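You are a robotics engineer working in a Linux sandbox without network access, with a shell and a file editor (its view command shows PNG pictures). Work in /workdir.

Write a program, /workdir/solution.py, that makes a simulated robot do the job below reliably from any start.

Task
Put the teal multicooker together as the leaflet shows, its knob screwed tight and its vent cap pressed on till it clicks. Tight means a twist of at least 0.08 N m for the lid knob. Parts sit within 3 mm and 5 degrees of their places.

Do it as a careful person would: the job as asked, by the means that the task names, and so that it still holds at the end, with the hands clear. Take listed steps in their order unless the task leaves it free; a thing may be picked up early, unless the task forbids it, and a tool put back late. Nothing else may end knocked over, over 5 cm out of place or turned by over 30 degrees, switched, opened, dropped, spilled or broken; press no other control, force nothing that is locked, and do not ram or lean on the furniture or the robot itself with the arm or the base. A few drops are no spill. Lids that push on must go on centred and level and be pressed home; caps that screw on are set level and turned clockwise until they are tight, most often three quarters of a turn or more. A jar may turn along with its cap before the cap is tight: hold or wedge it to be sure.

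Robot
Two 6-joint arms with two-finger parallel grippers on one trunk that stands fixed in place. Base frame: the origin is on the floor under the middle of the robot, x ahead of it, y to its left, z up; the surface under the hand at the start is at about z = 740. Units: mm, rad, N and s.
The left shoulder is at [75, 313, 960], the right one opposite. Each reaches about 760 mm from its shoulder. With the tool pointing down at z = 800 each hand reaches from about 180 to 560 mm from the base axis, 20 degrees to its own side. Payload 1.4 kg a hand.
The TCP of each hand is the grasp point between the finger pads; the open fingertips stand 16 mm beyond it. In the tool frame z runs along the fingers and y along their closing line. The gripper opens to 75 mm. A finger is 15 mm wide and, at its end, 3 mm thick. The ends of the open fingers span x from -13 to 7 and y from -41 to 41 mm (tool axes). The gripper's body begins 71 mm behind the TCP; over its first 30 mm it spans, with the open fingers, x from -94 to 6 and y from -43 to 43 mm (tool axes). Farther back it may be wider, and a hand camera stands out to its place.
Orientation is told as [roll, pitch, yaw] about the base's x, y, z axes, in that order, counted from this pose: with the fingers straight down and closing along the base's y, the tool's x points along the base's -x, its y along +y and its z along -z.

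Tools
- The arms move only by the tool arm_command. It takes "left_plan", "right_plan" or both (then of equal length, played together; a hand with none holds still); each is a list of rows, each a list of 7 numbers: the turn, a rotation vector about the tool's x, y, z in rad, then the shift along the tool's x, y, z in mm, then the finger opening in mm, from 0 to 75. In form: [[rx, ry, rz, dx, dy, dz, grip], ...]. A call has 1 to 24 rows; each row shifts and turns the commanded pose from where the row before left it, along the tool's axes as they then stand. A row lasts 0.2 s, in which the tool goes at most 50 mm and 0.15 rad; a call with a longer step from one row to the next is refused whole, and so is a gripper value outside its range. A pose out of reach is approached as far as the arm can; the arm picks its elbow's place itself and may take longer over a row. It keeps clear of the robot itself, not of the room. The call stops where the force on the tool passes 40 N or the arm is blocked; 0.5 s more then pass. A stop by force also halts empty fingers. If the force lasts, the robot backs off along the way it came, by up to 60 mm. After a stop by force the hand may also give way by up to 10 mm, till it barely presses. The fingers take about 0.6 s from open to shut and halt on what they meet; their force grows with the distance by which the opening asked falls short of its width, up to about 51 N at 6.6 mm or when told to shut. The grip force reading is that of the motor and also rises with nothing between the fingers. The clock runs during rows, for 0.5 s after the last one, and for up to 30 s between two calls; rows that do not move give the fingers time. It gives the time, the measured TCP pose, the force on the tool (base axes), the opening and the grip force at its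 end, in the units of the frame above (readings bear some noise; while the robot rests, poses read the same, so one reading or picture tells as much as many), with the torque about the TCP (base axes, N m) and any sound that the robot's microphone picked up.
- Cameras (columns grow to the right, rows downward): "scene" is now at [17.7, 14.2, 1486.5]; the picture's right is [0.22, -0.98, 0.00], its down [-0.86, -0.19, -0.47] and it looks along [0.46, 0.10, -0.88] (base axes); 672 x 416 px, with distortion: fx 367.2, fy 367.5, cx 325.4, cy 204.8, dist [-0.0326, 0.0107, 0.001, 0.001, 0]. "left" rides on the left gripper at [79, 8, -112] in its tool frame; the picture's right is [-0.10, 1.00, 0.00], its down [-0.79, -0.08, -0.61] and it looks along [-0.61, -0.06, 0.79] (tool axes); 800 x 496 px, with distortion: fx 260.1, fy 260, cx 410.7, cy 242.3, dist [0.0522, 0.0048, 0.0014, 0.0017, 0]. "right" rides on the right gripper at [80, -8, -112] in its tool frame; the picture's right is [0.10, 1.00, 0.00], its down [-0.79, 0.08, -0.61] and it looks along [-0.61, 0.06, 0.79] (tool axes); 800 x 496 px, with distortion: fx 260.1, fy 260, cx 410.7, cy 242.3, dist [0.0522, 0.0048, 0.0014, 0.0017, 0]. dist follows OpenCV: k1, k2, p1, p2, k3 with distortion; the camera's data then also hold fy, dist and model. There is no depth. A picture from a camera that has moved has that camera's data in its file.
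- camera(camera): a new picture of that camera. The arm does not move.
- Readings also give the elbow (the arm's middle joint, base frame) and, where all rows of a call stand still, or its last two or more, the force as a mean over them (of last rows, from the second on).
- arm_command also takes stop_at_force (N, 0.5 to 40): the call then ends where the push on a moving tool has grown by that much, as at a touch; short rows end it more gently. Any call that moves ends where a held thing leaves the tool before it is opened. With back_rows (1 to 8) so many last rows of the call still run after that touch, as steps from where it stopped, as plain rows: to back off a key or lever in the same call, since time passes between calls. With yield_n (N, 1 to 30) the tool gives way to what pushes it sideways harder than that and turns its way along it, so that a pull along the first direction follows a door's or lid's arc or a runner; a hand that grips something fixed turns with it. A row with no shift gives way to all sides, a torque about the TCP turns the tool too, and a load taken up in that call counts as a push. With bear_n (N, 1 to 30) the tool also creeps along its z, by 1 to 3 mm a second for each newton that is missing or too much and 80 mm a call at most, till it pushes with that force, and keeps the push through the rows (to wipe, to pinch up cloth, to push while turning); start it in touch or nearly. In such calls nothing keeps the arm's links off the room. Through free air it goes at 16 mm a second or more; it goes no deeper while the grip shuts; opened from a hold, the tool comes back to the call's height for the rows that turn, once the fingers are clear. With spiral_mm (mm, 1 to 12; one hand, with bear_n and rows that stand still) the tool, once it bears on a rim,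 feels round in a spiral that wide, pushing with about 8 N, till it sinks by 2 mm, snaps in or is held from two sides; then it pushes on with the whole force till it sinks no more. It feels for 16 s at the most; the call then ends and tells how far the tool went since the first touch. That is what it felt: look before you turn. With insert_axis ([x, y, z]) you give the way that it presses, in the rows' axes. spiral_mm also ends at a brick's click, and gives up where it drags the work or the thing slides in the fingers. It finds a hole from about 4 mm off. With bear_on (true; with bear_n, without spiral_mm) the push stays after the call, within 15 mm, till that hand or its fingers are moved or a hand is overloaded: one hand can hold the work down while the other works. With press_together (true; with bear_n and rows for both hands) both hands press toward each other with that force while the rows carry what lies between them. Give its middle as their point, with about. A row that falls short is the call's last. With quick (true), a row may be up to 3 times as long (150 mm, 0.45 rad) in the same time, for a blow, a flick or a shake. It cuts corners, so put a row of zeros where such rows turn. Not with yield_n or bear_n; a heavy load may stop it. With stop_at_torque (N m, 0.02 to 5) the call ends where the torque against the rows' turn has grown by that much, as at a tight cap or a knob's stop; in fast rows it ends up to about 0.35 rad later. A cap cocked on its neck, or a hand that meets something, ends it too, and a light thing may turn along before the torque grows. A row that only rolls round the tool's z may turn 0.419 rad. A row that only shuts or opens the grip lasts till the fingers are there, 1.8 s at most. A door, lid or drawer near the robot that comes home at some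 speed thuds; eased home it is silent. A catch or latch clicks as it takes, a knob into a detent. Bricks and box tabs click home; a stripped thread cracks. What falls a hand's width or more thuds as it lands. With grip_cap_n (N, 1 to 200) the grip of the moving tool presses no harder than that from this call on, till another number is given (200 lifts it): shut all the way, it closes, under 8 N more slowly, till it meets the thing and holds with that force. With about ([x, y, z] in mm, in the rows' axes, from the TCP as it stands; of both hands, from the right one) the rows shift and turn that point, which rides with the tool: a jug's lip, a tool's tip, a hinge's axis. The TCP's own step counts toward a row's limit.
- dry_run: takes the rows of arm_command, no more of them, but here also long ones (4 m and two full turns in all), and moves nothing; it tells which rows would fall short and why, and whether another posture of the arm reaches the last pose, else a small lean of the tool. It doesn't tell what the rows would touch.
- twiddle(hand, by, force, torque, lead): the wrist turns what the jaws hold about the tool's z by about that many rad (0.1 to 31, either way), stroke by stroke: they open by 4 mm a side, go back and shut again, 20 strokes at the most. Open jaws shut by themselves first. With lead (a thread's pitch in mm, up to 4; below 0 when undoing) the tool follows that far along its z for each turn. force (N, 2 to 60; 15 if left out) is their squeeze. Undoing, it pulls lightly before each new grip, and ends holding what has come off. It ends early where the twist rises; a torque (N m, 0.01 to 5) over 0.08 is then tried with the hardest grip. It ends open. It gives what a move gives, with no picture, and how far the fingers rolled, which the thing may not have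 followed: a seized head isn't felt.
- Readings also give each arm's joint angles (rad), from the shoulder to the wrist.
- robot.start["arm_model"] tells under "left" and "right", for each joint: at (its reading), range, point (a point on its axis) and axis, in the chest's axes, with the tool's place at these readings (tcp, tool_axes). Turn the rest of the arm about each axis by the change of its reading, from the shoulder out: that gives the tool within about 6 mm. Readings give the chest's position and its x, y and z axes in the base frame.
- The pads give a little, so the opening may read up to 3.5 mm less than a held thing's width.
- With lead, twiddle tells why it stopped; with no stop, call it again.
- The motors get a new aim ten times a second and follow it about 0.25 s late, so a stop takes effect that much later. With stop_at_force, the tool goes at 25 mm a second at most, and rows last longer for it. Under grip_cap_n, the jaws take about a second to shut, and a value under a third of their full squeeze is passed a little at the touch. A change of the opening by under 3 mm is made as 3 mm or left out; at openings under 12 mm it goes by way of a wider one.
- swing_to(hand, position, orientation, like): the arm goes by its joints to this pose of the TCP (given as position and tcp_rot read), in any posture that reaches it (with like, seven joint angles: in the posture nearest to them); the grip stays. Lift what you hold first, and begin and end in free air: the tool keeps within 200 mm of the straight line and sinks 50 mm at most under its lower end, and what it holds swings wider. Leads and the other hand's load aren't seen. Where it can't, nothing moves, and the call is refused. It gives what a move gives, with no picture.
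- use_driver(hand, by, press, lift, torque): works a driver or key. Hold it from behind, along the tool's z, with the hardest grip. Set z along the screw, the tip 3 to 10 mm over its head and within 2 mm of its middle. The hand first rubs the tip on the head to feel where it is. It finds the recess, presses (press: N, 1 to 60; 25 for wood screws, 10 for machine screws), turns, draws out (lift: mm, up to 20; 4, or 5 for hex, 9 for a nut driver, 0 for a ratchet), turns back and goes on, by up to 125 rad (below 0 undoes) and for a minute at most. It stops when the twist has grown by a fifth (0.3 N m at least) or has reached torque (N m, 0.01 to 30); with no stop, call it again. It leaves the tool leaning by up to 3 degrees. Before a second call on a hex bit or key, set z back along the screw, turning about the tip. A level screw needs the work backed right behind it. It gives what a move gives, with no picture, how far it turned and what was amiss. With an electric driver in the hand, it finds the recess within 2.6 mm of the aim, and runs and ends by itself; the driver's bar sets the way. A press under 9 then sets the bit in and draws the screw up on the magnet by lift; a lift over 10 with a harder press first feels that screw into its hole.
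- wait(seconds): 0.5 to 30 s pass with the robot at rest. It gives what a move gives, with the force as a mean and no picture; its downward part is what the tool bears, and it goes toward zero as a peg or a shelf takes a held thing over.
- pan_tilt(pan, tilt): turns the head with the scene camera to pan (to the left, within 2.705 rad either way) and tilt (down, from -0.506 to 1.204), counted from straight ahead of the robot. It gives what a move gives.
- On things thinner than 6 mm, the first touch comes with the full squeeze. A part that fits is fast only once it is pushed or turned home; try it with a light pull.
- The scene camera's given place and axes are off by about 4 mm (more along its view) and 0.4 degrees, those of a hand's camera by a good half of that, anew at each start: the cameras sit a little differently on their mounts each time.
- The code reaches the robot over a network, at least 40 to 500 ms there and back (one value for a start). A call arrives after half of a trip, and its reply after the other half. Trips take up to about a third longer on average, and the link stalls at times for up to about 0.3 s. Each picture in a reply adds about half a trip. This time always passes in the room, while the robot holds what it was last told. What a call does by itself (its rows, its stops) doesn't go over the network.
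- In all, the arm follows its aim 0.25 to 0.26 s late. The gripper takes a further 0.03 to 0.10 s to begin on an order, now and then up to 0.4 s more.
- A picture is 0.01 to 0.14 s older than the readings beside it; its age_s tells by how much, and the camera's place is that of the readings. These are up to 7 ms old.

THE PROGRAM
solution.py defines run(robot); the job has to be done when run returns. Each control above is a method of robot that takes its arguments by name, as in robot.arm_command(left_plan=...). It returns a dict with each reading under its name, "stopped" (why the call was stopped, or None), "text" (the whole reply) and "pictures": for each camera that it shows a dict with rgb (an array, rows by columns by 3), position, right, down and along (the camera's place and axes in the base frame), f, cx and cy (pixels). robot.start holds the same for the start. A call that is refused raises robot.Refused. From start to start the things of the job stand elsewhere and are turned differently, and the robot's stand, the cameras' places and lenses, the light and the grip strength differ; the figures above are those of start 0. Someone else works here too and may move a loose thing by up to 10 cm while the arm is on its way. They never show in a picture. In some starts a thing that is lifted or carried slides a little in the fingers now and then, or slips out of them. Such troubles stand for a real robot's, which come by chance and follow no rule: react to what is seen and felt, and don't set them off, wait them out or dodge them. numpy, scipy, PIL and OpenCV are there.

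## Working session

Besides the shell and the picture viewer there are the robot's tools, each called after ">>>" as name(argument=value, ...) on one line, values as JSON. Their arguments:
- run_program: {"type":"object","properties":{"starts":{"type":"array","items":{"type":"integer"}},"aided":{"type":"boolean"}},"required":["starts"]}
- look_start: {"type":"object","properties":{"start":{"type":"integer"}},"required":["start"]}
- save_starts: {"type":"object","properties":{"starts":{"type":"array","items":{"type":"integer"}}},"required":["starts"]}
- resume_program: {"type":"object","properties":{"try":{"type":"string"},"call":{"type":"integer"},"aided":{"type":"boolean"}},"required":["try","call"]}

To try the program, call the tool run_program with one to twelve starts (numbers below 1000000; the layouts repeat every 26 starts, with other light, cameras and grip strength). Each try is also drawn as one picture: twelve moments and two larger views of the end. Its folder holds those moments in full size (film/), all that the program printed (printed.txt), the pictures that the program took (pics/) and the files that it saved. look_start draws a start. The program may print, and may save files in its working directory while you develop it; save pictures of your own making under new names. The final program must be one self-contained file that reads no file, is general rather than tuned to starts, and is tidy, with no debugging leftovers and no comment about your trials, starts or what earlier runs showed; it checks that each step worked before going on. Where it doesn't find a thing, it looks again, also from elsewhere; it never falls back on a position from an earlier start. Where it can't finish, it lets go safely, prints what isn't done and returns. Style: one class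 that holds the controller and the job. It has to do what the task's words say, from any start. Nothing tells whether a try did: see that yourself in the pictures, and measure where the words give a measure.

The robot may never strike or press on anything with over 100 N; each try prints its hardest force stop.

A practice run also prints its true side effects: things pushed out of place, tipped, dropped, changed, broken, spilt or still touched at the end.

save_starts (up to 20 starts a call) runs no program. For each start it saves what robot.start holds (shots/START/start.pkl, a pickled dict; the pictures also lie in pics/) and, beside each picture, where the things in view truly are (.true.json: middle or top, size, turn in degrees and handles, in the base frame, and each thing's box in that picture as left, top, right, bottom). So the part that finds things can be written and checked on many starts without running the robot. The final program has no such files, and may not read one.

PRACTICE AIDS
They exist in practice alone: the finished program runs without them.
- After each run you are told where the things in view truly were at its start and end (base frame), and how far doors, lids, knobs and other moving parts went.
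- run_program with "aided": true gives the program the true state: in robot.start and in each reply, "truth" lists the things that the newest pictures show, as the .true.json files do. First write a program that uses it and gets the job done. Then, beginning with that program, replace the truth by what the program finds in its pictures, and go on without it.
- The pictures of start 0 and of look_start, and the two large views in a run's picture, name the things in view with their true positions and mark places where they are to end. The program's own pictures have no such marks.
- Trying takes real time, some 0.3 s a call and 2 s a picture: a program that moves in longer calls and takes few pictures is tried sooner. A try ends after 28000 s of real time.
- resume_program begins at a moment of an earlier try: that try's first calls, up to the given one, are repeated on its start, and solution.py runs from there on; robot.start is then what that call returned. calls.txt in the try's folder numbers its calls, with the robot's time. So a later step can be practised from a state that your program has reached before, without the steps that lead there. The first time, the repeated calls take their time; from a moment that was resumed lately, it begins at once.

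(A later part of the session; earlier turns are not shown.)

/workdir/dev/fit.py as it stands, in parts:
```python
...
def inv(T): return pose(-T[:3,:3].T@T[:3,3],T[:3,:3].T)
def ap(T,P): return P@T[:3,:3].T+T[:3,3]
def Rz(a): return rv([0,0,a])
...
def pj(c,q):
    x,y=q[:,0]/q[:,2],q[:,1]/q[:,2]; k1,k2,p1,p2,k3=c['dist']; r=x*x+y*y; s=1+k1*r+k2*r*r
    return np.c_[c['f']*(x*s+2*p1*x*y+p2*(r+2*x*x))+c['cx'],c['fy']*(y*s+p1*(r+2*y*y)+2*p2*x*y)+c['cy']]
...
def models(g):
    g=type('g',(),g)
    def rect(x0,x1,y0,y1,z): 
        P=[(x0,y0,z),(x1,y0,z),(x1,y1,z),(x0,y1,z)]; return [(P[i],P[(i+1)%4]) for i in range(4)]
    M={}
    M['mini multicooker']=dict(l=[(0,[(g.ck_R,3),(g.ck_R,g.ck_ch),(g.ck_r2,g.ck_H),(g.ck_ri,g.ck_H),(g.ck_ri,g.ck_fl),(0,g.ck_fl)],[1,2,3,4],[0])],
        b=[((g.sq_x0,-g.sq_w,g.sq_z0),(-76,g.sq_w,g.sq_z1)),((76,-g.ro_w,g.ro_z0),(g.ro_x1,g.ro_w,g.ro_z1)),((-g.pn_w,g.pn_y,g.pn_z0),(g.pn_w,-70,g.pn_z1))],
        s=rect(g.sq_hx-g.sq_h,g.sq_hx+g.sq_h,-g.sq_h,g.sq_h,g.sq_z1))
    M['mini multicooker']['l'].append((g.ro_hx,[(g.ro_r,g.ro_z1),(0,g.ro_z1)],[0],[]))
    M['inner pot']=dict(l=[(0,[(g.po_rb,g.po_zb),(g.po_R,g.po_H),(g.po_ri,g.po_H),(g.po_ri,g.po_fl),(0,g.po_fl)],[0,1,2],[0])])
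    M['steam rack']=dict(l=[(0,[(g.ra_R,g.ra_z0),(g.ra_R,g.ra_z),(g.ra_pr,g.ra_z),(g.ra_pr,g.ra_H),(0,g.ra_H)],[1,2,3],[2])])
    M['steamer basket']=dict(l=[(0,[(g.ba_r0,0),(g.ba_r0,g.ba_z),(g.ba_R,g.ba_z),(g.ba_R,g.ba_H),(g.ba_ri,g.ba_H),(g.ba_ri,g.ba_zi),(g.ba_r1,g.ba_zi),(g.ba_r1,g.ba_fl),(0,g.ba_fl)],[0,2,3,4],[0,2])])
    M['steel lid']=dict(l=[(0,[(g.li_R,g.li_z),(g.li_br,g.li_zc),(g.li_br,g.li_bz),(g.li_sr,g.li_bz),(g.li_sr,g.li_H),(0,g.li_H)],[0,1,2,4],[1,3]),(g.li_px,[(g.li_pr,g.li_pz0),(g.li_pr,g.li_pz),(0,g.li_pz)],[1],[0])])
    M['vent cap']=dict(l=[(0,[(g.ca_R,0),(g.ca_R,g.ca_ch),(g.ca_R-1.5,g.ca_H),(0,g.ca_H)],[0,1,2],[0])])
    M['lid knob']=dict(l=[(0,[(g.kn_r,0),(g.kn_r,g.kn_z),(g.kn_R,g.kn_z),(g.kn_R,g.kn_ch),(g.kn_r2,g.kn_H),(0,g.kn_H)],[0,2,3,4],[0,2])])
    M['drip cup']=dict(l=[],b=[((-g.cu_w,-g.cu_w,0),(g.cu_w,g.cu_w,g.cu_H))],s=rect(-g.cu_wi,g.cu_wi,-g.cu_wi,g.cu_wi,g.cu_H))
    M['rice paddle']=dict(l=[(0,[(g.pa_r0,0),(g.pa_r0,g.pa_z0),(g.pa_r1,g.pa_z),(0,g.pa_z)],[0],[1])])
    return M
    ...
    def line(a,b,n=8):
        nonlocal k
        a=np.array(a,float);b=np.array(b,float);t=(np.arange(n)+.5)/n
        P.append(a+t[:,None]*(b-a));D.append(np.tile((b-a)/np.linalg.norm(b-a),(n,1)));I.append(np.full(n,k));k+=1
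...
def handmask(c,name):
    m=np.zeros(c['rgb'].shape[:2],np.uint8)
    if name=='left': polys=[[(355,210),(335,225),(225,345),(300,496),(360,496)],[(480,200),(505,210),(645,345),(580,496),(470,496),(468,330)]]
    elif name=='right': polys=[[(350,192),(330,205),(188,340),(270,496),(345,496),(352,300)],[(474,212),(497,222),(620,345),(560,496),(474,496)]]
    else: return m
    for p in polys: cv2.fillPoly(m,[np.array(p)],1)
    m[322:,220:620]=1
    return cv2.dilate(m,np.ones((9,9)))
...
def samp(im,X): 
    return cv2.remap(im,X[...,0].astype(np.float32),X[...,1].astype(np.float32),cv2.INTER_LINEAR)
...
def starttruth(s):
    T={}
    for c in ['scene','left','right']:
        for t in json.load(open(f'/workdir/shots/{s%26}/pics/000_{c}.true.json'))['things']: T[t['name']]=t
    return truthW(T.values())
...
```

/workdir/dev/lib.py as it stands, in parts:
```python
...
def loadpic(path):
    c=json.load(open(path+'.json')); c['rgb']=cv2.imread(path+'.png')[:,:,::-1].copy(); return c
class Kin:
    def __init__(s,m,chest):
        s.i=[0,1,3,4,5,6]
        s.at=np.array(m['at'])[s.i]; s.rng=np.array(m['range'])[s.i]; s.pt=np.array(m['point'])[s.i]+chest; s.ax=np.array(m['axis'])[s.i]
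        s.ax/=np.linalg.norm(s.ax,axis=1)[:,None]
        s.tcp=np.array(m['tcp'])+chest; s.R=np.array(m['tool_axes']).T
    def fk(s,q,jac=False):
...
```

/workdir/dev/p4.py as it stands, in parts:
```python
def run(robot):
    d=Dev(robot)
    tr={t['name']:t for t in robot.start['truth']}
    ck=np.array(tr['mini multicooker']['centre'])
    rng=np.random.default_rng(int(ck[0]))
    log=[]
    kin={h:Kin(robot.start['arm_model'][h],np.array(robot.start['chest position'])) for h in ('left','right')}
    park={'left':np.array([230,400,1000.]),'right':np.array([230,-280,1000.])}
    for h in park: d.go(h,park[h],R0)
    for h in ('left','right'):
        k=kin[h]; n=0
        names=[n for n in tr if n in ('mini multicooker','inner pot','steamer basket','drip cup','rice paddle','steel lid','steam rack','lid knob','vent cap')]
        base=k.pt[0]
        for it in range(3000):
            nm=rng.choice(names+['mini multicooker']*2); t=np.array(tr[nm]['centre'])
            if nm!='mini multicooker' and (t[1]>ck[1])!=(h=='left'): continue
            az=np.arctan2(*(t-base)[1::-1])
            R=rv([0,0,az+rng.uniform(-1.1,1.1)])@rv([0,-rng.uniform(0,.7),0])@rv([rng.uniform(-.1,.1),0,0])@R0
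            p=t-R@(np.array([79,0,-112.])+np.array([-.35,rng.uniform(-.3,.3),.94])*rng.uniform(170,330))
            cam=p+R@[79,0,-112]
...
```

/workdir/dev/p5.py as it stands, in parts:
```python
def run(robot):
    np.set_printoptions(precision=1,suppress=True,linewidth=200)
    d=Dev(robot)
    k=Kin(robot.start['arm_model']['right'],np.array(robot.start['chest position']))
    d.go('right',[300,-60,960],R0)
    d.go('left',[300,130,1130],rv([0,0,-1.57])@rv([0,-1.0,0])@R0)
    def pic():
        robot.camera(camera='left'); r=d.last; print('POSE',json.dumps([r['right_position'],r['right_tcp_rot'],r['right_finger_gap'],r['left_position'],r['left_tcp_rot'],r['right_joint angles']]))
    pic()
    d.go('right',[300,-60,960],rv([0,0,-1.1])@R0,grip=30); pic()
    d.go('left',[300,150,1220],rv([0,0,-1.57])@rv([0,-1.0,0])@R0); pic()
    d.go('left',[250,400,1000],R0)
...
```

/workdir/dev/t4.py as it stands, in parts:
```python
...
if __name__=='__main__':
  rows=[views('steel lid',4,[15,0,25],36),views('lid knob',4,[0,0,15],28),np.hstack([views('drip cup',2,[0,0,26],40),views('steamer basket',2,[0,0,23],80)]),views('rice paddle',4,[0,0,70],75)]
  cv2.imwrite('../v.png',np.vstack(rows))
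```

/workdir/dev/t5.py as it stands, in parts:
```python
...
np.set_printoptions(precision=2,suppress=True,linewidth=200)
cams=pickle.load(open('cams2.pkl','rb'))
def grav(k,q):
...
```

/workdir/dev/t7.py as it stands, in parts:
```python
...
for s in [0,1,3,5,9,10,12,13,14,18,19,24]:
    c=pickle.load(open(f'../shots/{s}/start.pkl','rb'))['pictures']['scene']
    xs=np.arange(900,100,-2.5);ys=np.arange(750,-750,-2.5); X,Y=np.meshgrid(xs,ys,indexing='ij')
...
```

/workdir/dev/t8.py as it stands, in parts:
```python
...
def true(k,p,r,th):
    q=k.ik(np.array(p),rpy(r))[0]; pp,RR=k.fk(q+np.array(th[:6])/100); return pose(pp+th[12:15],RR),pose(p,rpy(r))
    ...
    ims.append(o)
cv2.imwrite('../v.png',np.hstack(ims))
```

View /workdir/v.png

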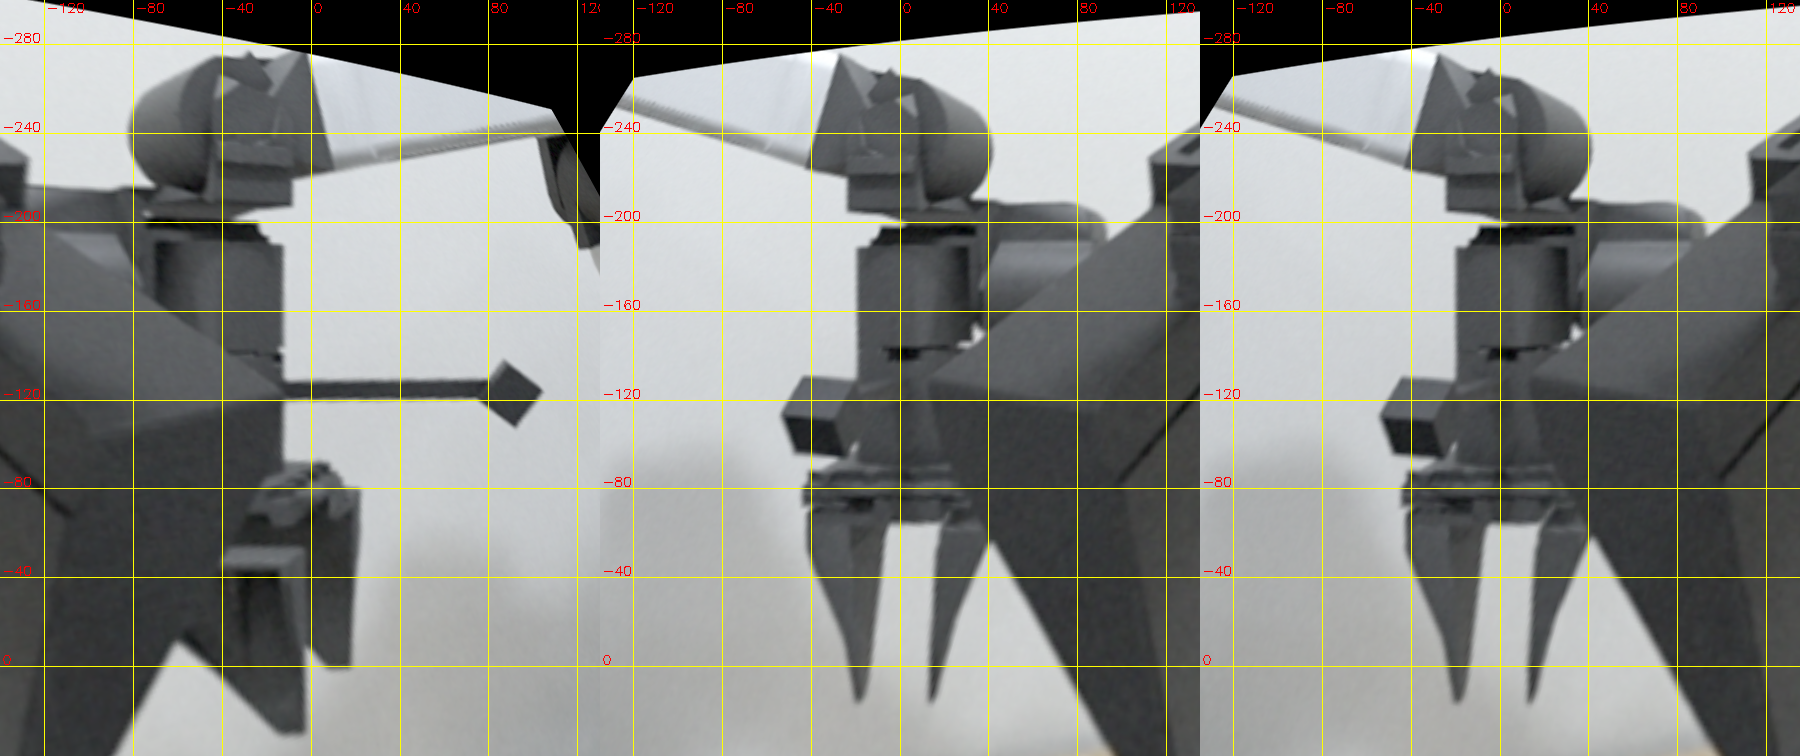

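```bash
cd /workdir/dev
cat > t9.py <<'E'
from fit import *
cams=pickle.load(open('cams2.pkl','rb'))
def side(name,k,a,b,s,face=False,skip=0):
    L=[]
    for f,(T,q,C) in cams.items():
        if q<.6: continue
        W=starttruth(int(f.split('start')[1].split('/')[0])); c=json.load(open(f[:-4]+'.json'))
        eye=ap(inv(W[name]),T[:3,3]); p=ap(inv(T)@W[name],np.array([[0,0,np.mean(b)]]))
        if p[0,2]<30: continue
        u=pj(c,p)[0]
        if not(30<u[1]<(190 if face else 300) and 120<u[0]<680) or handmask({'rgb':np.zeros((496,800,3))},f[:-4].split('_')[-1])[int(u[1]),int(u[0])]: continue
        d=np.linalg.norm(eye); sc=d/abs(eye[0]/d)**2 if face else (eye[2]-np.mean(b))*d**.3/np.hypot(*eye[:2])
        L.append((sc,f,W,T,eye))
    L.sort(key=lambda x:x[0]); out=[]
    for _,f,W,T,eye in L[skip:skip+k]:
        c=loadpic(f[:-4]); aa=np.arange(*a,1/s); bb=np.arange(b[1],b[0],-1/s); A,B=np.meshgrid(aa,bb)
        Q=np.c_[0*A.ravel(),A.ravel(),B.ravel()]
        if not face: Q=Q@Rz(np.arctan2(eye[1],eye[0])).T
        o=samp(c['rgb'][:,:,::-1].copy(),pj(c,ap(inv(T)@W[name],Q)).reshape(*A.shape,2))
        for v in range(-80,81,10): x=int((v-a[0])*s); cv2.line(o,(x,0),(x,len(bb) if face else 8),(0,0,255),1); cv2.putText(o,str(v),(x+1,18),0,.3,(0,0,255))
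        for v in range(0,150,10): y=int((b[1]-v)*s); cv2.line(o,(0,y),(len(aa) if face else 30,y),(0,0,255),1); cv2.putText(o,str(v),(2,y-2),0,.35,(0,0,255))
        print(name,eye.round())
        out.append(o)
    return np.hstack(out)
r1=side('rice paddle',4,(-35,35),(-5,145),4,True)
fing=[]
for h in('left','right'):
    A=np.array([pickle.load(open(f'../shots/{s}/start.pkl','rb'))['pictures'][h]['rgb'].mean(2) for s in range(26)]).mean(0)
    fing.append(cv2.cvtColor(cv2.resize(np.clip(A[170:470,150:680]*1.6,0,255).astype(np.uint8),(530,300)),cv2.COLOR_GRAY2BGR))
r1=np.hstack([r1,np.vstack(fing)])
r2=np.vstack([side(n,2,(-82,83),(-15,55),5) for n in('steamer basket','steel lid','steam rack')])
cv2.imwrite('../v.png',np.vstack([r1,r2[:,:r1.shape[1]]]))
E
python3 t9.py
```

```text
rice paddle [176.  23. 207.]
rice paddle [215.  61. 240.]
rice paddle [230. 109. 237.]
rice paddle [227.  46. 258.]
steamer basket [ 608. -298.  172.]
steamer basket [ 636. -328.  210.]
steel lid [-49. 514. 215.]
steel lid [ 22. 596. 246.]
steam rack [495. 169. 175.]
steam rack [488. 107. 172.]
```

View /workdir/v.png

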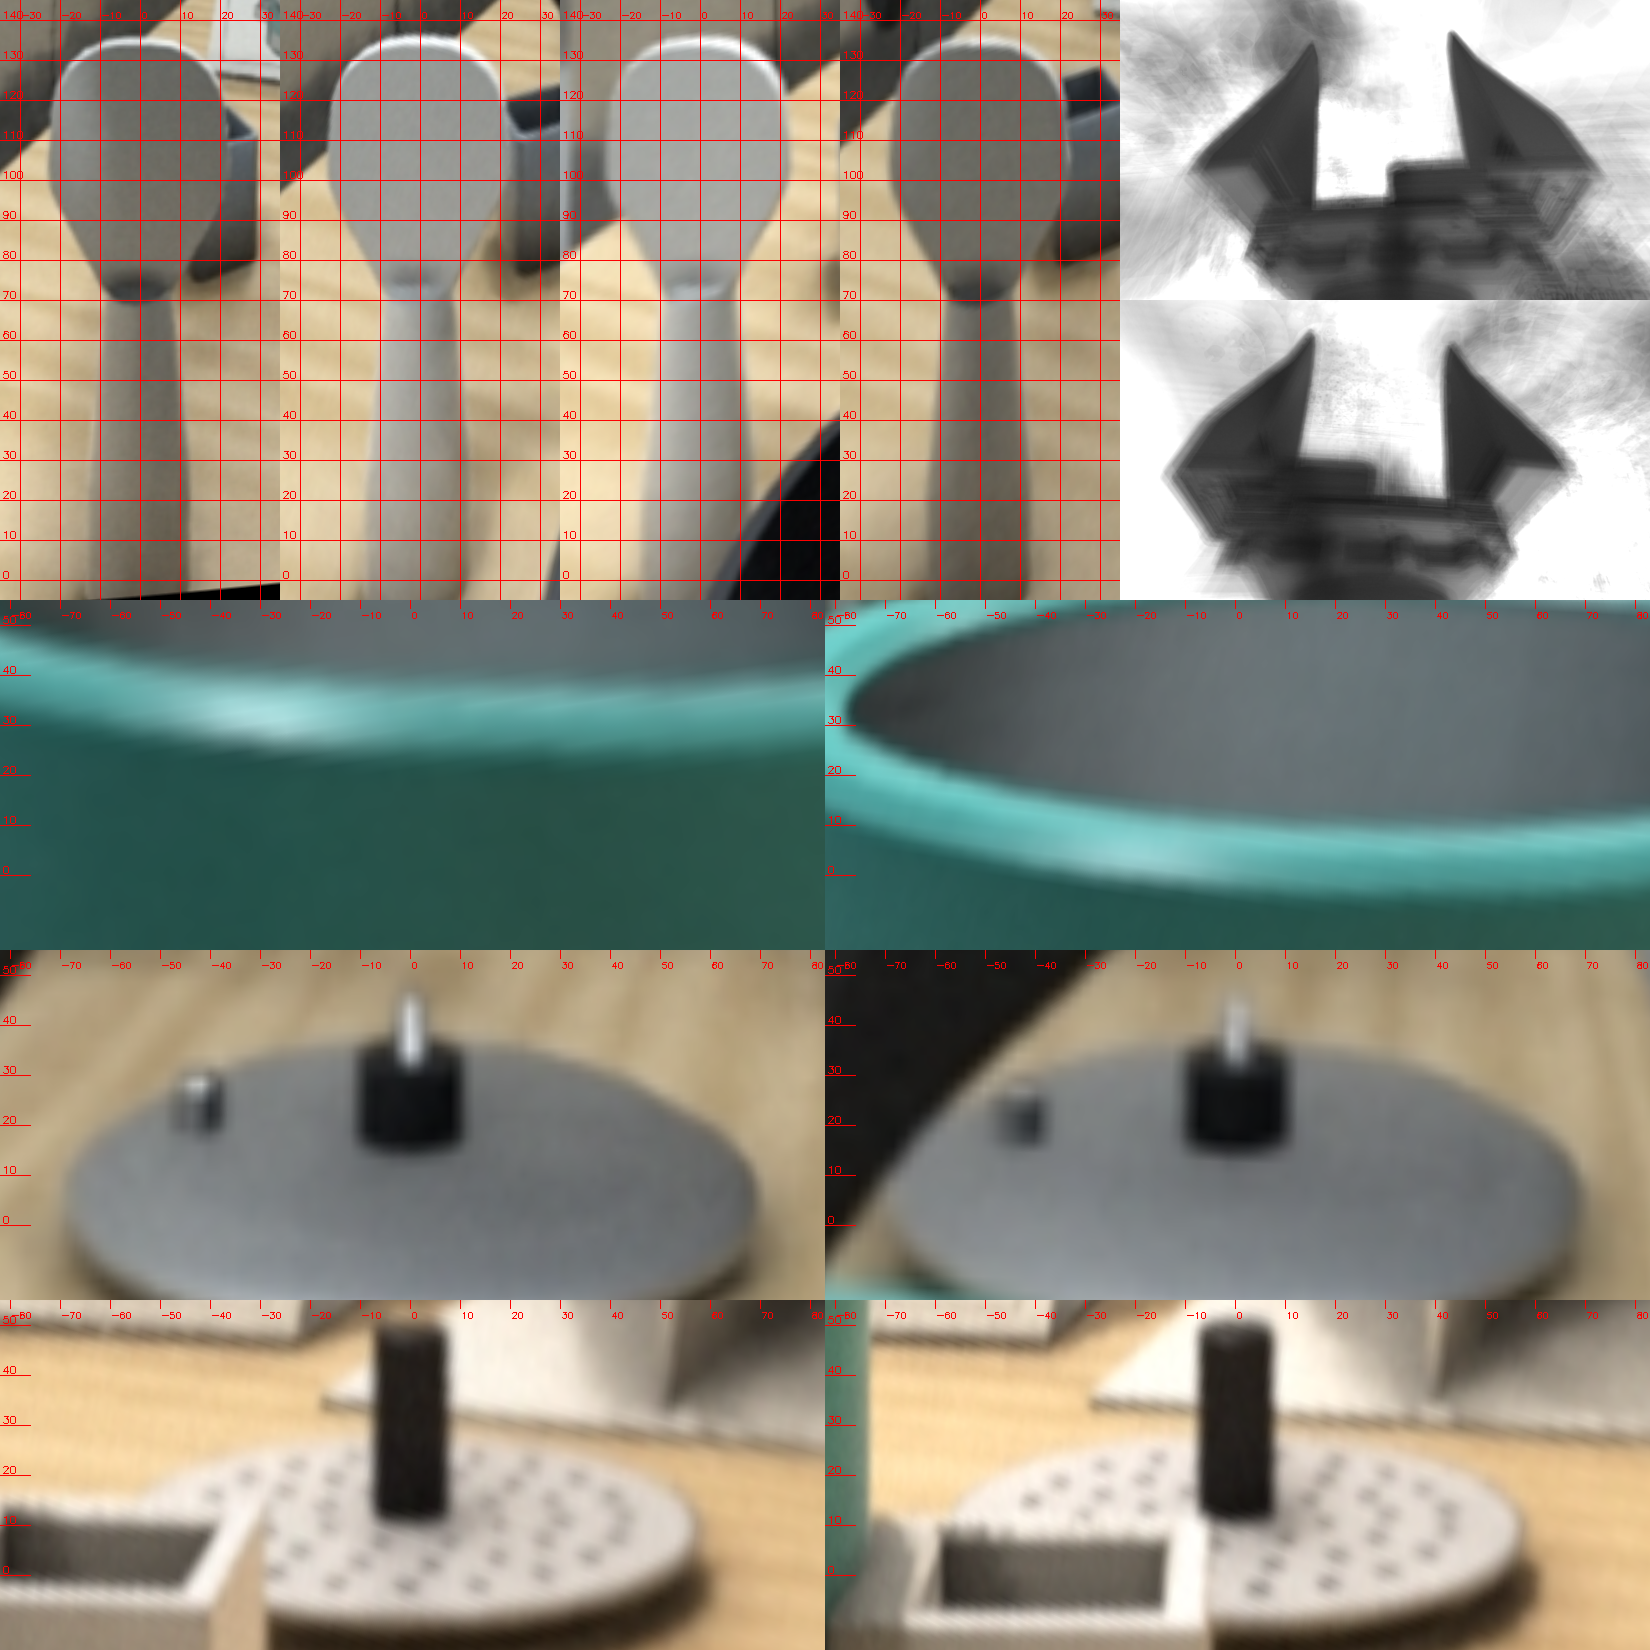

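```bash
mkdir -p /workdir/src; cd /workdir/src; cat > a_head.py <<'E'
"""Puts the mini multicooker together in the order of its leaflet.

Every part is a small solid model. The models are fitted to the edges in the
pictures, and one Kalman filter holds the parts' poses together with the errors
of the arms and cameras, so the arms are calibrated as they work. Grasps and
paths are planned on the same models. Units are mm, rad and N; poses are 4 x 4
matrices, and a part's origin is the middle of its underside.
"""
import itertools
from types import SimpleNamespace

import cv2
import numpy as np
from scipy.spatial import ConvexHull
from scipy.spatial.transform import Rotation

HANDS = ("left", "right")
TABLE_Z = 740.0
DEG = np.pi / 180
UP = np.array([0.0, 0.0, 1.0])
FINGERS_DOWN = np.diag([-1.0, 1.0, -1.0])


# ------------------------------------------------------------------ poses

def turn(vector):
    return Rotation.from_rotvec(vector).as_matrix()


def turn_of(matrix):
    return Rotation.from_matrix(matrix).as_rotvec()


def frame(position=(0, 0, 0), axes=np.eye(3)):
    position, axes = np.asarray(position, float), np.asarray(axes, float)
    pose = np.zeros(np.broadcast_shapes(position.shape[:-1], axes.shape[:-2]) + (4, 4))
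    pose[..., :3, :3], pose[..., :3, 3], pose[..., 3, 3] = axes, position, 1
    return pose


def upright(position, yaw=0.0):
    return frame(position, turn(np.multiply.outer(yaw, UP)))


def invert(pose):
    return np.linalg.inv(pose)


def carry(pose, points):
    """Points (n x 3) taken through one pose or a stack of poses."""
    return np.asarray(points, float) @ np.swapaxes(pose[..., :3, :3], -1, -2) + pose[..., None, :3, 3]


def twist(six):
    return frame(six[:3], turn(six[3:]))


def twist_of(pose):
    return np.r_[pose[:3, 3], turn_of(pose[:3, :3])]


def shifted(pose, by):
    return frame(by) @ pose


def between(start, end, share):
    step = turn_of(start[:3, :3].T @ end[:3, :3])
    return frame(start[:3, 3] + share * (end[:3, 3] - start[:3, 3]), start[:3, :3] @ turn(share * step))


def yaw_of(pose):
    return np.arctan2(pose[1, 0] - pose[0, 1], pose[0, 0] + pose[1, 1])


def tilt_of(pose):
    return np.arccos(np.clip(pose[2, 2], -1, 1))


def wrap(angle, period=2 * np.pi):
    return (angle + period / 2) % period - period / 2


def norm(vectors):
    return np.linalg.norm(vectors, axis=-1)


# ----------------------------------------------------------------- solids

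WOOD, TEAL, RED, BLACK, WHITE, STEEL, GREY, SHADE, ROBOT = range(9)
COLOURS = np.array([[217, 184, 128], [64, 150, 138], [165, 28, 22], [38, 38, 38], [210, 210, 205],
                    [160, 162, 165], [120, 122, 126], [95, 95, 95], [38, 38, 38]], float)


def lathe(*profile, x=0.0):
    """A turned solid about an upright axis; each (r, z, colour) starts a stretch of its profile."""
    return [("cone", x, *a[:2], *b[:2], a[2]) for a, b in zip(profile, profile[1:])]


def hull(corners, colour, lines=()):
    planes = np.unique(ConvexHull(corners).equations.round(6), axis=0)
    return [("hull", planes, colour, np.array(corners, float), list(lines))]


def prism(outline, x0, x1, colour):
    """A convex outline in (y, z), drawn out along x."""
    ends = [[(x, y, z) for y, z in outline] for x in (x0, x1)]
    lines = [(end[i - 1], end[i]) for end in ends for i in range(len(outline))]
    return hull(ends[0] + ends[1], colour, lines + (list(zip(*ends)) if len(outline) == 4 else []))


def box(x0, x1, y0, y1, z0, z1, colour):
    return prism([(y0, z0), (y1, z0), (y1, z1), (y0, z1)], x0, x1, colour)


def solid(pieces):
    cones = np.array([p[1:] for p in pieces if p[0] == "cone"], float).reshape(-1, 6)
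    hulls = [p[1:] for p in pieces if p[0] == "hull"]
    rings = np.unique(np.vstack([cones[:, :3], cones[:, [0, 3, 4]]]), axis=0)
    around = np.arange(12) * 30 * DEG
    corners = np.vstack([h[2] for h in hulls] + [
        np.c_[x + r * np.cos(around), r * np.sin(around), np.full(12, z)] for x, r, z in rings])
    middle = (corners.min(0) + corners.max(0)) / 2
    return SimpleNamespace(
        cones=cones, hulls=[h[:2] for h in hulls], rings=rings[rings[:, 1] > 0], corners=corners,
        lines=np.array([line for h in hulls for line in h[3]], float).reshape(-1, 2, 3),
        middle=middle, size=norm(corners - middle).max() + 1, height=corners[:, 2].max(),
        radius=norm(corners[:, :2]).max())


def first_hit(shape, eye, rays):
    """How far each unit ray from the eye runs till it meets the solid, and the colour there."""
    depth, colour = np.full(len(rays), np.inf), np.full(len(rays), WOOD)
    near = np.flatnonzero(norm(np.cross(rays, shape.middle - eye)) < shape.size)
    if not len(near):
        return depth, colour
    rays, found, colours = rays[near], [], []
    with np.errstate(all="ignore"):
        x, r0, z0, r1, z1, paint = shape.cones.T
        dr, dz = r1 - r0, z1 - z0
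        u, v, w = rays.T[:, :, None]
        lift = dz * r0 + dr * (eye[2] - z0)
        a = dz ** 2 * (u * u + v * v) - (dr * w) ** 2
        b = dz ** 2 * ((eye[0] - x) * u + eye[1] * v) - lift * dr * w
        c = dz ** 2 * ((eye[0] - x) ** 2 + eye[1] ** 2) - lift ** 2
        root = np.sqrt(np.where(dz == 0, 0, b * b - a * c))
        for t in ((-b - root) / a, (-b + root) / a):
            r, z = np.hypot(eye[0] - x + t * u, eye[1] + t * v), eye[2] + t * w
            share = np.where(dz == 0, (r - r0) / dr, (z - z0) / dz)
            found.append(np.where((share >= 0) & (share <= 1) & (t > 0), t, np.inf))
            colours.extend(paint)
        for planes, paint in shape.hulls:
            slope = rays @ planes[:, :3].T
            t = -(planes[:, :3] @ eye + planes[:, 3]) / slope
            enter, leave = np.where(slope < 0, t, 0).max(1), np.where(slope >= 0, t, np.inf).min(1)
            found.append(np.where((enter < leave) & (enter > 0), enter, np.inf)[:, None])
            colours.append(paint)
    found = np.hstack(found)
    depth[near], colour[near] = found.min(1), np.array(colours)[found.argmin(1)]
    return depth, colour


def distance_to(shape, points):
    """Distance of points from the solid's surface."""
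    x, r0, z0, r1, z1, _ = shape.cones.T
    r = np.hypot(points[..., :1] - x, points[..., 1:2]) - r0
    z = points[..., 2:] - z0
    share = np.clip((r * (r1 - r0) + z * (z1 - z0)) / ((r1 - r0) ** 2 + (z1 - z0) ** 2), 0, 1)
    gap = np.hypot(r - share * (r1 - r0), z - share * (z1 - z0)).min(-1, initial=np.inf)
    for planes, _ in shape.hulls:
        over = points @ planes[:, :3].T + planes[:, 3]
        gap = np.minimum(gap, norm(np.maximum(over, 0)) if len(planes) == 6 else over.max(-1))
    return gap


def outline_points(shape, eye, spacing):
    """Points, with their directions, on all that may show as an edge from the eye."""
    points, directions, lines = [], [], list(shape.lines)
    for x, r, z in shape.rings:
        count = int(np.clip(2 * np.pi * r / spacing, 10, 90))
        angle = np.arange(count) * 2 * np.pi / count
        points.append(np.c_[x + r * np.cos(angle), r * np.sin(angle), np.full(count, z)])
        directions.append(np.c_[-np.sin(angle), np.cos(angle), np.zeros(count)])
    for x, r0, z0, r1, z1, _ in shape.cones:
        if abs(z1 - z0) > max(4, abs(r1 - r0)):
            grazing = (r0 + (r1 - r0) * (eye[2] - z0) / (z1 - z0)) / np.hypot(eye[0] - x, eye[1])
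            for side in (-1, 1) if abs(grazing) < 1 else ():
                angle = np.arctan2(eye[1], eye[0] - x) + side * np.arccos(grazing)
                lines.append(np.array([[x + r * np.cos(angle), r * np.sin(angle), z]
                                       for r, z in ((r0, z0), (r1, z1))]))
    for start, end in lines:
        length = norm(end - start)
        count = int(min(length / spacing + 0.7, 16))
        points.append(start + np.outer((np.arange(count) + 0.5) / max(count, 1), end - start))
        directions.append(np.tile((end - start) / length, (count, 1)))
    return np.vstack(points), np.vstack(directions)


HOLDER_X, HOLDER_TOP, VENT_X = 104.0, 60.0, 42.0
BLADE = [(8.5, 74), (19, 91), (22.3, 101), (22, 111), (20, 123), (16, 130), (9, 134.3)]
SHAPES = {
    "cooker": solid(
        lathe((80, 4, TEAL), (80, 102, TEAL), (77, 105, TEAL), (67, 105, STEEL), (67, 38, STEEL), (0, 38))
        + box(-125, -77, -21, 21, 30, HOLDER_TOP, WHITE) + box(77, 125, -21, 21, 30, HOLDER_TOP, WHITE)
        + box(-HOLDER_X - 16, -HOLDER_X + 16, -16, 16, HOLDER_TOP - 0.1, HOLDER_TOP + 0.1, SHADE)
        + lathe((14, HOLDER_TOP + 0.1, SHADE), (0, HOLDER_TOP + 0.1), x=HOLDER_X)
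        + box(-27.5, 27.5, -85, -74, 22, 62, WHITE)),
    "pot": solid(lathe((0, 0, BLACK), (64, 0, BLACK), (65.5, 3, BLACK), (65.5, 85, BLACK), (62.2, 85, BLACK),
                       (62.2, 4, BLACK), (0, 4))),
    "rack": solid(lathe((0, 8, STEEL), (57.3, 8, STEEL), (57.3, 11.7, STEEL), (7.7, 11.7, BLACK),
                        (7.7, 49.5, BLACK), (0, 49.5))),
    "basket": solid(lathe((0, 0, WHITE), (56, 0, WHITE), (60, 17, WHITE), (67, 18, WHITE), (67, 46, WHITE),
                          (62.5, 46, WHITE), (62.5, 22, WHITE), (53, 4, WHITE), (0, 4))),
    "lid": solid(
        lathe((0, 0, STEEL), (61, 0, STEEL), (61, 7, STEEL), (69, 7, STEEL), (69, 9.5, STEEL), (42, 16, STEEL),
              (11, 18.3, BLACK), (11, 34, BLACK), (2.8, 34, STEEL), (2.8, 46, STEEL), (0, 46))
        + lathe((4.2, 16, STEEL), (4.2, 29.7, STEEL), (2.6, 29.7, SHADE), (0, 29.7), x=VENT_X)),
    "cap": solid(lathe((0, 0, RED), (10, 0, RED), (10, 16, RED), (8.5, 17.7, RED), (0, 17.7))),
    "knob": solid(lathe((0, 0, BLACK), (11, 0, BLACK), (11, 16, BLACK), (16.7, 16, BLACK), (16.7, 26.3, BLACK),
                        (14.1, 30, BLACK), (0, 30))),
    "cup": solid(box(-14.8, 14.8, -14.8, 14.8, 0, 52, GREY) + box(-13, 13, -13, 13, 51.9, 52.1, BLACK)),
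    "paddle": solid(lathe((0, 0, WHITE), (12.9, 0, WHITE), (12.9, 21, WHITE), (8.3, 74, WHITE), (0, 74))
                    + prism(BLADE + [(-y, z) for y, z in reversed(BLADE)], -1.7, 1.7, WHITE)),
}
# The turn after which a part looks the same again; 0 for a round one.
PERIODS = {"cooker": 360 * DEG, "lid": 360 * DEG, "cup": 90 * DEG, "paddle": 180 * DEG}

# The finger on the tool's +y side, with its pad at y = 0, and the two edges of it that the hand camera sees.
FINGER = [(x, y, z) for z, back, thick in ((16.5, -5, 3), (-25, -46, 16), (-48, -92, 27), (-70, -92, 27))
          for x in (7.5, back) for y in (-0.3, thick)]
FINGER_EDGES = [((6.5, 3.0, 13), (6.5, 10.5, -12)), ((-7, 0.0, 13), (-32, 0.0, -12))]
E
cat > b_see.py <<'E'


class Assembler:
    """The controller and the job."""

    def __init__(self, robot):
        self.robot = robot
        self.random = np.random.default_rng(0)
        self.bounds = None
        self.gains = {}
        self.arms = {hand: self.make_arm(hand, robot.start) for hand in HANDS}
        self.parts = {name: SimpleNamespace(name=name, shape=shape, period=PERIODS.get(name, 0.0), pose=None,
                                            holder=None, seated=False, rows=54 + 6 * i + np.arange(6))
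                      for i, (name, shape) in enumerate(SHAPES.items())}
        self.start_filter()

    # ------------------------------------------------------------ the arms

    def make_arm(self, hand, start):
        """The arm's dimensions from its model: a turning base, three joints in one plane and a wrist."""
        model, joints = start["arm_model"][hand], [0, 1, 3, 4, 5, 6]
        at, limits, points, axes = (np.array(model[key], float)[joints] for key in ("at", "range", "point", "axis"))
        points = points + start["chest position"]
        tool = frame(np.add(model["tcp"], start["chest position"]),
                     Rotation.from_matrix(np.transpose(model["tool_axes"])).as_matrix())
        heading = np.arctan2(-axes[1, 0], axes[1, 1])
        plane = upright(points[0], heading)
        flat = carry(invert(plane), points)
        along = (points[5] - points[4]) @ axes[4]
        wrist = points[4] + along * axes[4]
        links = np.diff(np.vstack([flat[1:4], carry(invert(plane), [wrist])]), axis=0)
        arm = SimpleNamespace(
            hand=hand, rows=24 * HANDS.index(hand) + np.arange(24), base=points[0], shoulder=flat[1] * [1, 0, 1],
            lengths=norm(links), wrist=carry(invert(tool), [wrist])[0], signs=np.ones(6), zeros=np.zeros(6),
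            limits=limits, held=None, opening=start[hand + "_finger_gap"], bias=np.zeros(6))
        arm.signs[[0, 4, 5]] = np.sign([axes[0, 2], axes[4] @ plane[:3, 0], axes[5] @ tool[:3, 2]])
        arm.zeros = at - self.joints_for(arm, tool)
        self.take_readings(arm, start)
        arm.aim = arm.read
        arm.mount = invert(arm.read) @ self.given_pose(start["pictures"][hand])
        return arm

    @staticmethod
    def links_at(arm, joints):
        """The frames at base, shoulder, elbow, forearm's end, wrist and TCP."""
        angles = (joints - arm.zeros) * arm.signs
        steps = [arm.base, arm.shoulder, *np.outer(arm.lengths, UP)]
        poses = [np.eye(4)]
        for k, axis in enumerate((2, 1, 1, 1, 0)):
            poses.append(poses[-1] @ frame(steps[k], turn(np.multiply.outer(angles[..., k], np.eye(3)[axis]))))
        poses.append(poses[-1] @ upright((0, 0, 0), angles[..., 5]) @ frame(-arm.wrist))
        return np.stack(poses[1:], axis=-3)

    @staticmethod
    def joints_for(arm, tool):
        """The joint angles that put the TCP at a pose; NaN where it is out of reach."""
        wrist = carry(tool, [arm.wrist])[..., 0, :] - arm.base
        heading = np.arctan2(wrist[..., 1], wrist[..., 0])
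        axes = turn(np.multiply.outer(-heading, UP)) @ tool[..., :3, :3]
        pitch = np.arctan2(axes[..., 0, 2], axes[..., 2, 2]) % (2 * np.pi)
        lean = -np.arcsin(np.clip(axes[..., 1, 2], -1, 1))
        roll = np.arctan2(axes[..., 1, 0], axes[..., 1, 1])
        upper, fore, last = arm.lengths
        out = np.hypot(wrist[..., 0], wrist[..., 1]) - arm.shoulder[0] - last * np.sin(pitch)
        high = wrist[..., 2] - arm.shoulder[2] - last * np.cos(pitch)
        with np.errstate(invalid="ignore"):
            elbow = np.arccos((out ** 2 + high ** 2 - upper ** 2 - fore ** 2) / (2 * upper * fore))
        shoulder = np.arctan2(out, high) - np.arctan2(fore * np.sin(elbow), upper + fore * np.cos(elbow))
        return np.stack([heading, shoulder, elbow, pitch - shoulder - elbow, lean, roll], -1) * arm.signs + arm.zeros

    def take_readings(self, arm, reply):
        axes = Rotation.from_euler("xyz", reply[arm.hand + "_tcp_rot"]).as_matrix() @ FINGERS_DOWN
        self.set_read_pose(arm, frame(reply[arm.hand + "_position"], axes))
        arm.gap = reply[arm.hand + "_finger_gap"]

    def set_read_pose(self, arm, pose):
        joints = self.joints_for(arm, pose)
        if np.isfinite(joints).all():
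            arm.joints = joints
        arm.read = pose

    # ---------------------------------------------------------- the filter
    # Rows of an arm: joint offsets, base error, camera mount error, and a wobble of the hand that is
    # forgotten as the arm moves. Then the scene camera's error, and the error of each part's pose.

    WOBBLE = np.array([0.6, 0.6, 0.6, 0.003, 0.003, 0.003])

    def start_filter(self):
        spread = np.r_[0.007, 0.008, 0.008, 0.05, 0.035, 0.05, 15, 15, 6, 0.005, 0.005, 0.005,
                       2.5, 2.5, 3.0, 0.004, 0.004, 0.004, self.WOBBLE]
        self.errors = np.zeros(54)
        self.cover = np.diag(np.r_[spread, spread, 4, 4, 7, 0.007, 0.007, 0.007, np.zeros(6 * len(self.parts))] ** 2)
        for arm in self.arms.values():
            arm.seen_at = arm.joints
            slope = self.slope_of(lambda: self.tool(arm), arm.rows)
            self.update(slope, np.diag([1 / 6.0 ** 2] * 3 + [0] * 3), np.zeros(6), np.zeros((6, 6)))

    def true_links(self, arm, joints):
        error = self.errors[arm.rows]
        links = self.base_error(arm) @ self.links_at(arm, joints + error[:6])
        links[..., 5, :, :] = links[..., 5, :, :] @ twist(error[18:])
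        return links

    def base_error(self, arm):
        return frame(arm.base) @ twist(self.errors[arm.rows[6:12]]) @ frame(-arm.base)

    def tool(self, arm):
        """Where the TCP truly is."""
        return self.true_links(arm, arm.joints)[5]

    def joints_to_reach(self, arm, tool):
        """The joint readings at which the TCP truly is at this pose."""
        error = self.errors[arm.rows]
        return self.joints_for(arm, invert(self.base_error(arm)) @ tool @ invert(twist(error[18:]))) - error[:6]

    def place_of(self, part):
        return self.tool(part.holder) @ part.pose if part.holder else part.pose

    def eye_of(self, view):
        if view.arm is None:
            return view.given @ twist(self.errors[48:54])
        return self.tool(view.arm) @ view.arm.mount @ twist(self.errors[view.arm.rows[12:18]])

    def slope_of(self, pose_now, rows):
        """How a pose changes, in its own axes, with these rows of the errors."""
        slope, back = np.zeros((6, len(self.cover))), invert(pose_now())
        for row in rows:
            self.errors[row] += 1e-4
            slope[:, row] = twist_of(back @ pose_now()) / 1e-4
            self.errors[row] -= 1e-4
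        return slope

    def update(self, slope, information, pull, noise):
        shared = self.cover @ slope.T
        gain = shared @ np.linalg.inv(np.eye(6) + information @ (slope @ shared + noise))
        change = gain @ pull
        self.cover -= gain @ information @ shared.T
        self.cover = (self.cover + self.cover.T) / 2
        self.errors += change[:54]
        for part in self.known_parts():
            part.pose = part.pose @ twist(change[part.rows])

    def known_parts(self):
        return [part for part in self.parts.values() if part.pose is not None]

    def loosen(self, part, shift, tilt=0.0, yaw=0.0, rise=0.0):
        """Allows that the part has moved by about so much."""
        self.cover[part.rows, part.rows] += np.square([shift, shift, rise, tilt, tilt, yaw * bool(part.period)])

    def put(self, part, pose, *doubt, holder=None):
        """Starts the part's estimate anew; a held part's pose is told in the tool's frame."""
        part.pose, part.holder = pose, holder
        self.cover[part.rows, :] = self.cover[:, part.rows] = 0
        self.loosen(part, *doubt)

    # -------------------------------------------------------- the pictures

    @staticmethod
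    def given_pose(picture):
        axes = np.array([picture[key] for key in ("right", "down", "along")], float).T
        return frame(picture["position"], Rotation.from_matrix(axes).as_matrix())

    @staticmethod
    def pixels(view, points):
        """Pixels of points in the camera's frame; far off the picture for those that it cannot see."""
        depth = np.maximum(points[..., 2], 1e-3)
        x, y = points[..., 0] / depth, points[..., 1] / depth
        k1, k2, p1, p2 = view.dist[:4]
        square = np.minimum(x * x + y * y, 4.0)
        scale = 1 + k1 * square + k2 * square ** 2
        bent = np.stack([x * scale + 2 * p1 * x * y + p2 * (square + 2 * x * x),
                         y * scale + 2 * p2 * x * y + p1 * (square + 2 * y * y)], -1)
        return np.where(square[..., None] < 4, bent * view.focal + view.centre, -1000.0)

    @staticmethod
    def sample(image, pixels):
        flat = pixels.reshape(len(pixels), -1, 2).astype(np.float32)
        return cv2.remap(image, flat, None, cv2.INTER_LINEAR).reshape(pixels.shape[:-1] + image.shape[2:])

    def make_view(self, camera, picture):
        view = SimpleNamespace(
            camera=camera, arm=self.arms.get(camera), given=self.given_pose(picture), dist=picture["dist"],
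            focal=np.array([picture["f"], picture["fy"]]), centre=np.array([picture["cx"], picture["cy"]]))
        if view.arm:
            self.set_read_pose(view.arm, view.given @ invert(view.arm.mount))
            self.forget_wobble(view.arm)
        rgb = picture["rgb"].astype(np.float32)
        view.open = self.open_pixels(view, rgb.shape[:2])
        view.rgb = rgb * self.white_balance(view, rgb)
        view.slopes = []
        for blur in (0.7, 2.0):
            smooth = cv2.GaussianBlur(self.opponents(view.rgb), (0, 0), blur)
            view.slopes.append([cv2.Sobel(smooth, -1, *way, scale=(0.5 + 0.7 * blur) / 8) for way in ((1, 0), (0, 1))])
        return view

    @staticmethod
    def opponents(rgb):
        """Brightness, yellow against blue, and green against red."""
        mix = np.array([[1 / 3, 0.75, -1.1], [1 / 3, 0.75, 1.1], [1 / 3, -1.5, 0]], np.float32)
        return rgb.astype(np.float32) @ mix

    def forget_wobble(self, arm):
        kept = 0.97 * np.exp(-np.abs(arm.joints - arm.seen_at).sum() / 0.5)
        rows, arm.seen_at = arm.rows[18:], arm.joints
        self.errors[rows] *= kept
        self.cover[rows, :] *= kept
        self.cover[:, rows] *= kept
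        self.cover[rows, rows] += (1 - kept ** 2) * self.WOBBLE ** 2

    def open_pixels(self, view, size):
        """1 where the picture isn't covered by an arm; the camera's own fingers are left to the ray casts."""
        mask = np.zeros(size, np.uint8)
        mask[4:-4, 4:-4] = 1
        back = invert(self.eye_of(view))
        for arm in self.arms.values():
            if arm is view.arm:
                rail = [(x, y, z) for x in (-92, 9) for y in (-66, 66) for z in (-62, -92)]
                corners = carry(back @ self.tool(arm), rail)
                flat = corners[:, :2] / np.maximum(corners[:, 2:], 10) * view.focal + view.centre
                cv2.fillConvexPoly(mask, cv2.convexHull(flat.astype(np.int32)), 0)
                continue
            balls, radii = self.balls_of(arm, arm.joints, arm.gap)
            balls = carry(back, balls)
            for ball, radius in zip(balls, radii):
                if ball[2] > 40:
                    x, y = ball[:2] / ball[2] * view.focal + view.centre
                    reach = (radius + 10) * view.focal[0] * norm(ball) / ball[2] ** 2
                    cv2.circle(mask, (int(x), int(y)), int(reach), 0, -1)
        return mask.astype(np.float32)

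    def white_balance(self, view, rgb):
        """Gains that give the bare table its usual colour."""
        x0, y0, y1 = (self.bounds.front, self.bounds.right, self.bounds.left) if self.bounds else (320, -400, 450)
        spots = np.array(list(itertools.product(np.arange(x0 + 15, x0 + 380, 15), np.arange(y0 + 15, y1, 15), [TABLE_Z])))
        eye = self.eye_of(view)
        pixels = self.pixels(view, carry(invert(eye), spots))
        bare = (self.sample(view.open, pixels) > 0.9) & (self.cast(view, spots - eye[:3, 3])[1] == WOOD)
        if bare.sum() > 40:
            self.gains[view.camera] = COLOURS[WOOD] / np.maximum(np.median(self.sample(rgb, pixels[bare]), 0), 20)
        return self.gains.get(view.camera, np.ones(3)).astype(np.float32)

    def cast(self, view, rays, bodies=None):
        """Depth and colour of what the camera should see along rays given in the base frame."""
        eye, rays = self.eye_of(view)[:3, 3], rays / norm(rays)[:, None]
        if bodies is None:
            bodies = [(part.shape, self.place_of(part)) for part in self.known_parts()]
        if view.arm:
            bodies = bodies + [(self.FINGER_SHAPE, self.finger_pose(view.arm, side)) for side in (-1, 1)]
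        depth, colour = np.full(len(rays), np.inf), np.full(len(rays), WOOD)
        for shape, pose in bodies:
            back = invert(pose)
            reach, paint = first_hit(shape, carry(back, [eye])[0], rays @ back[:3, :3].T)
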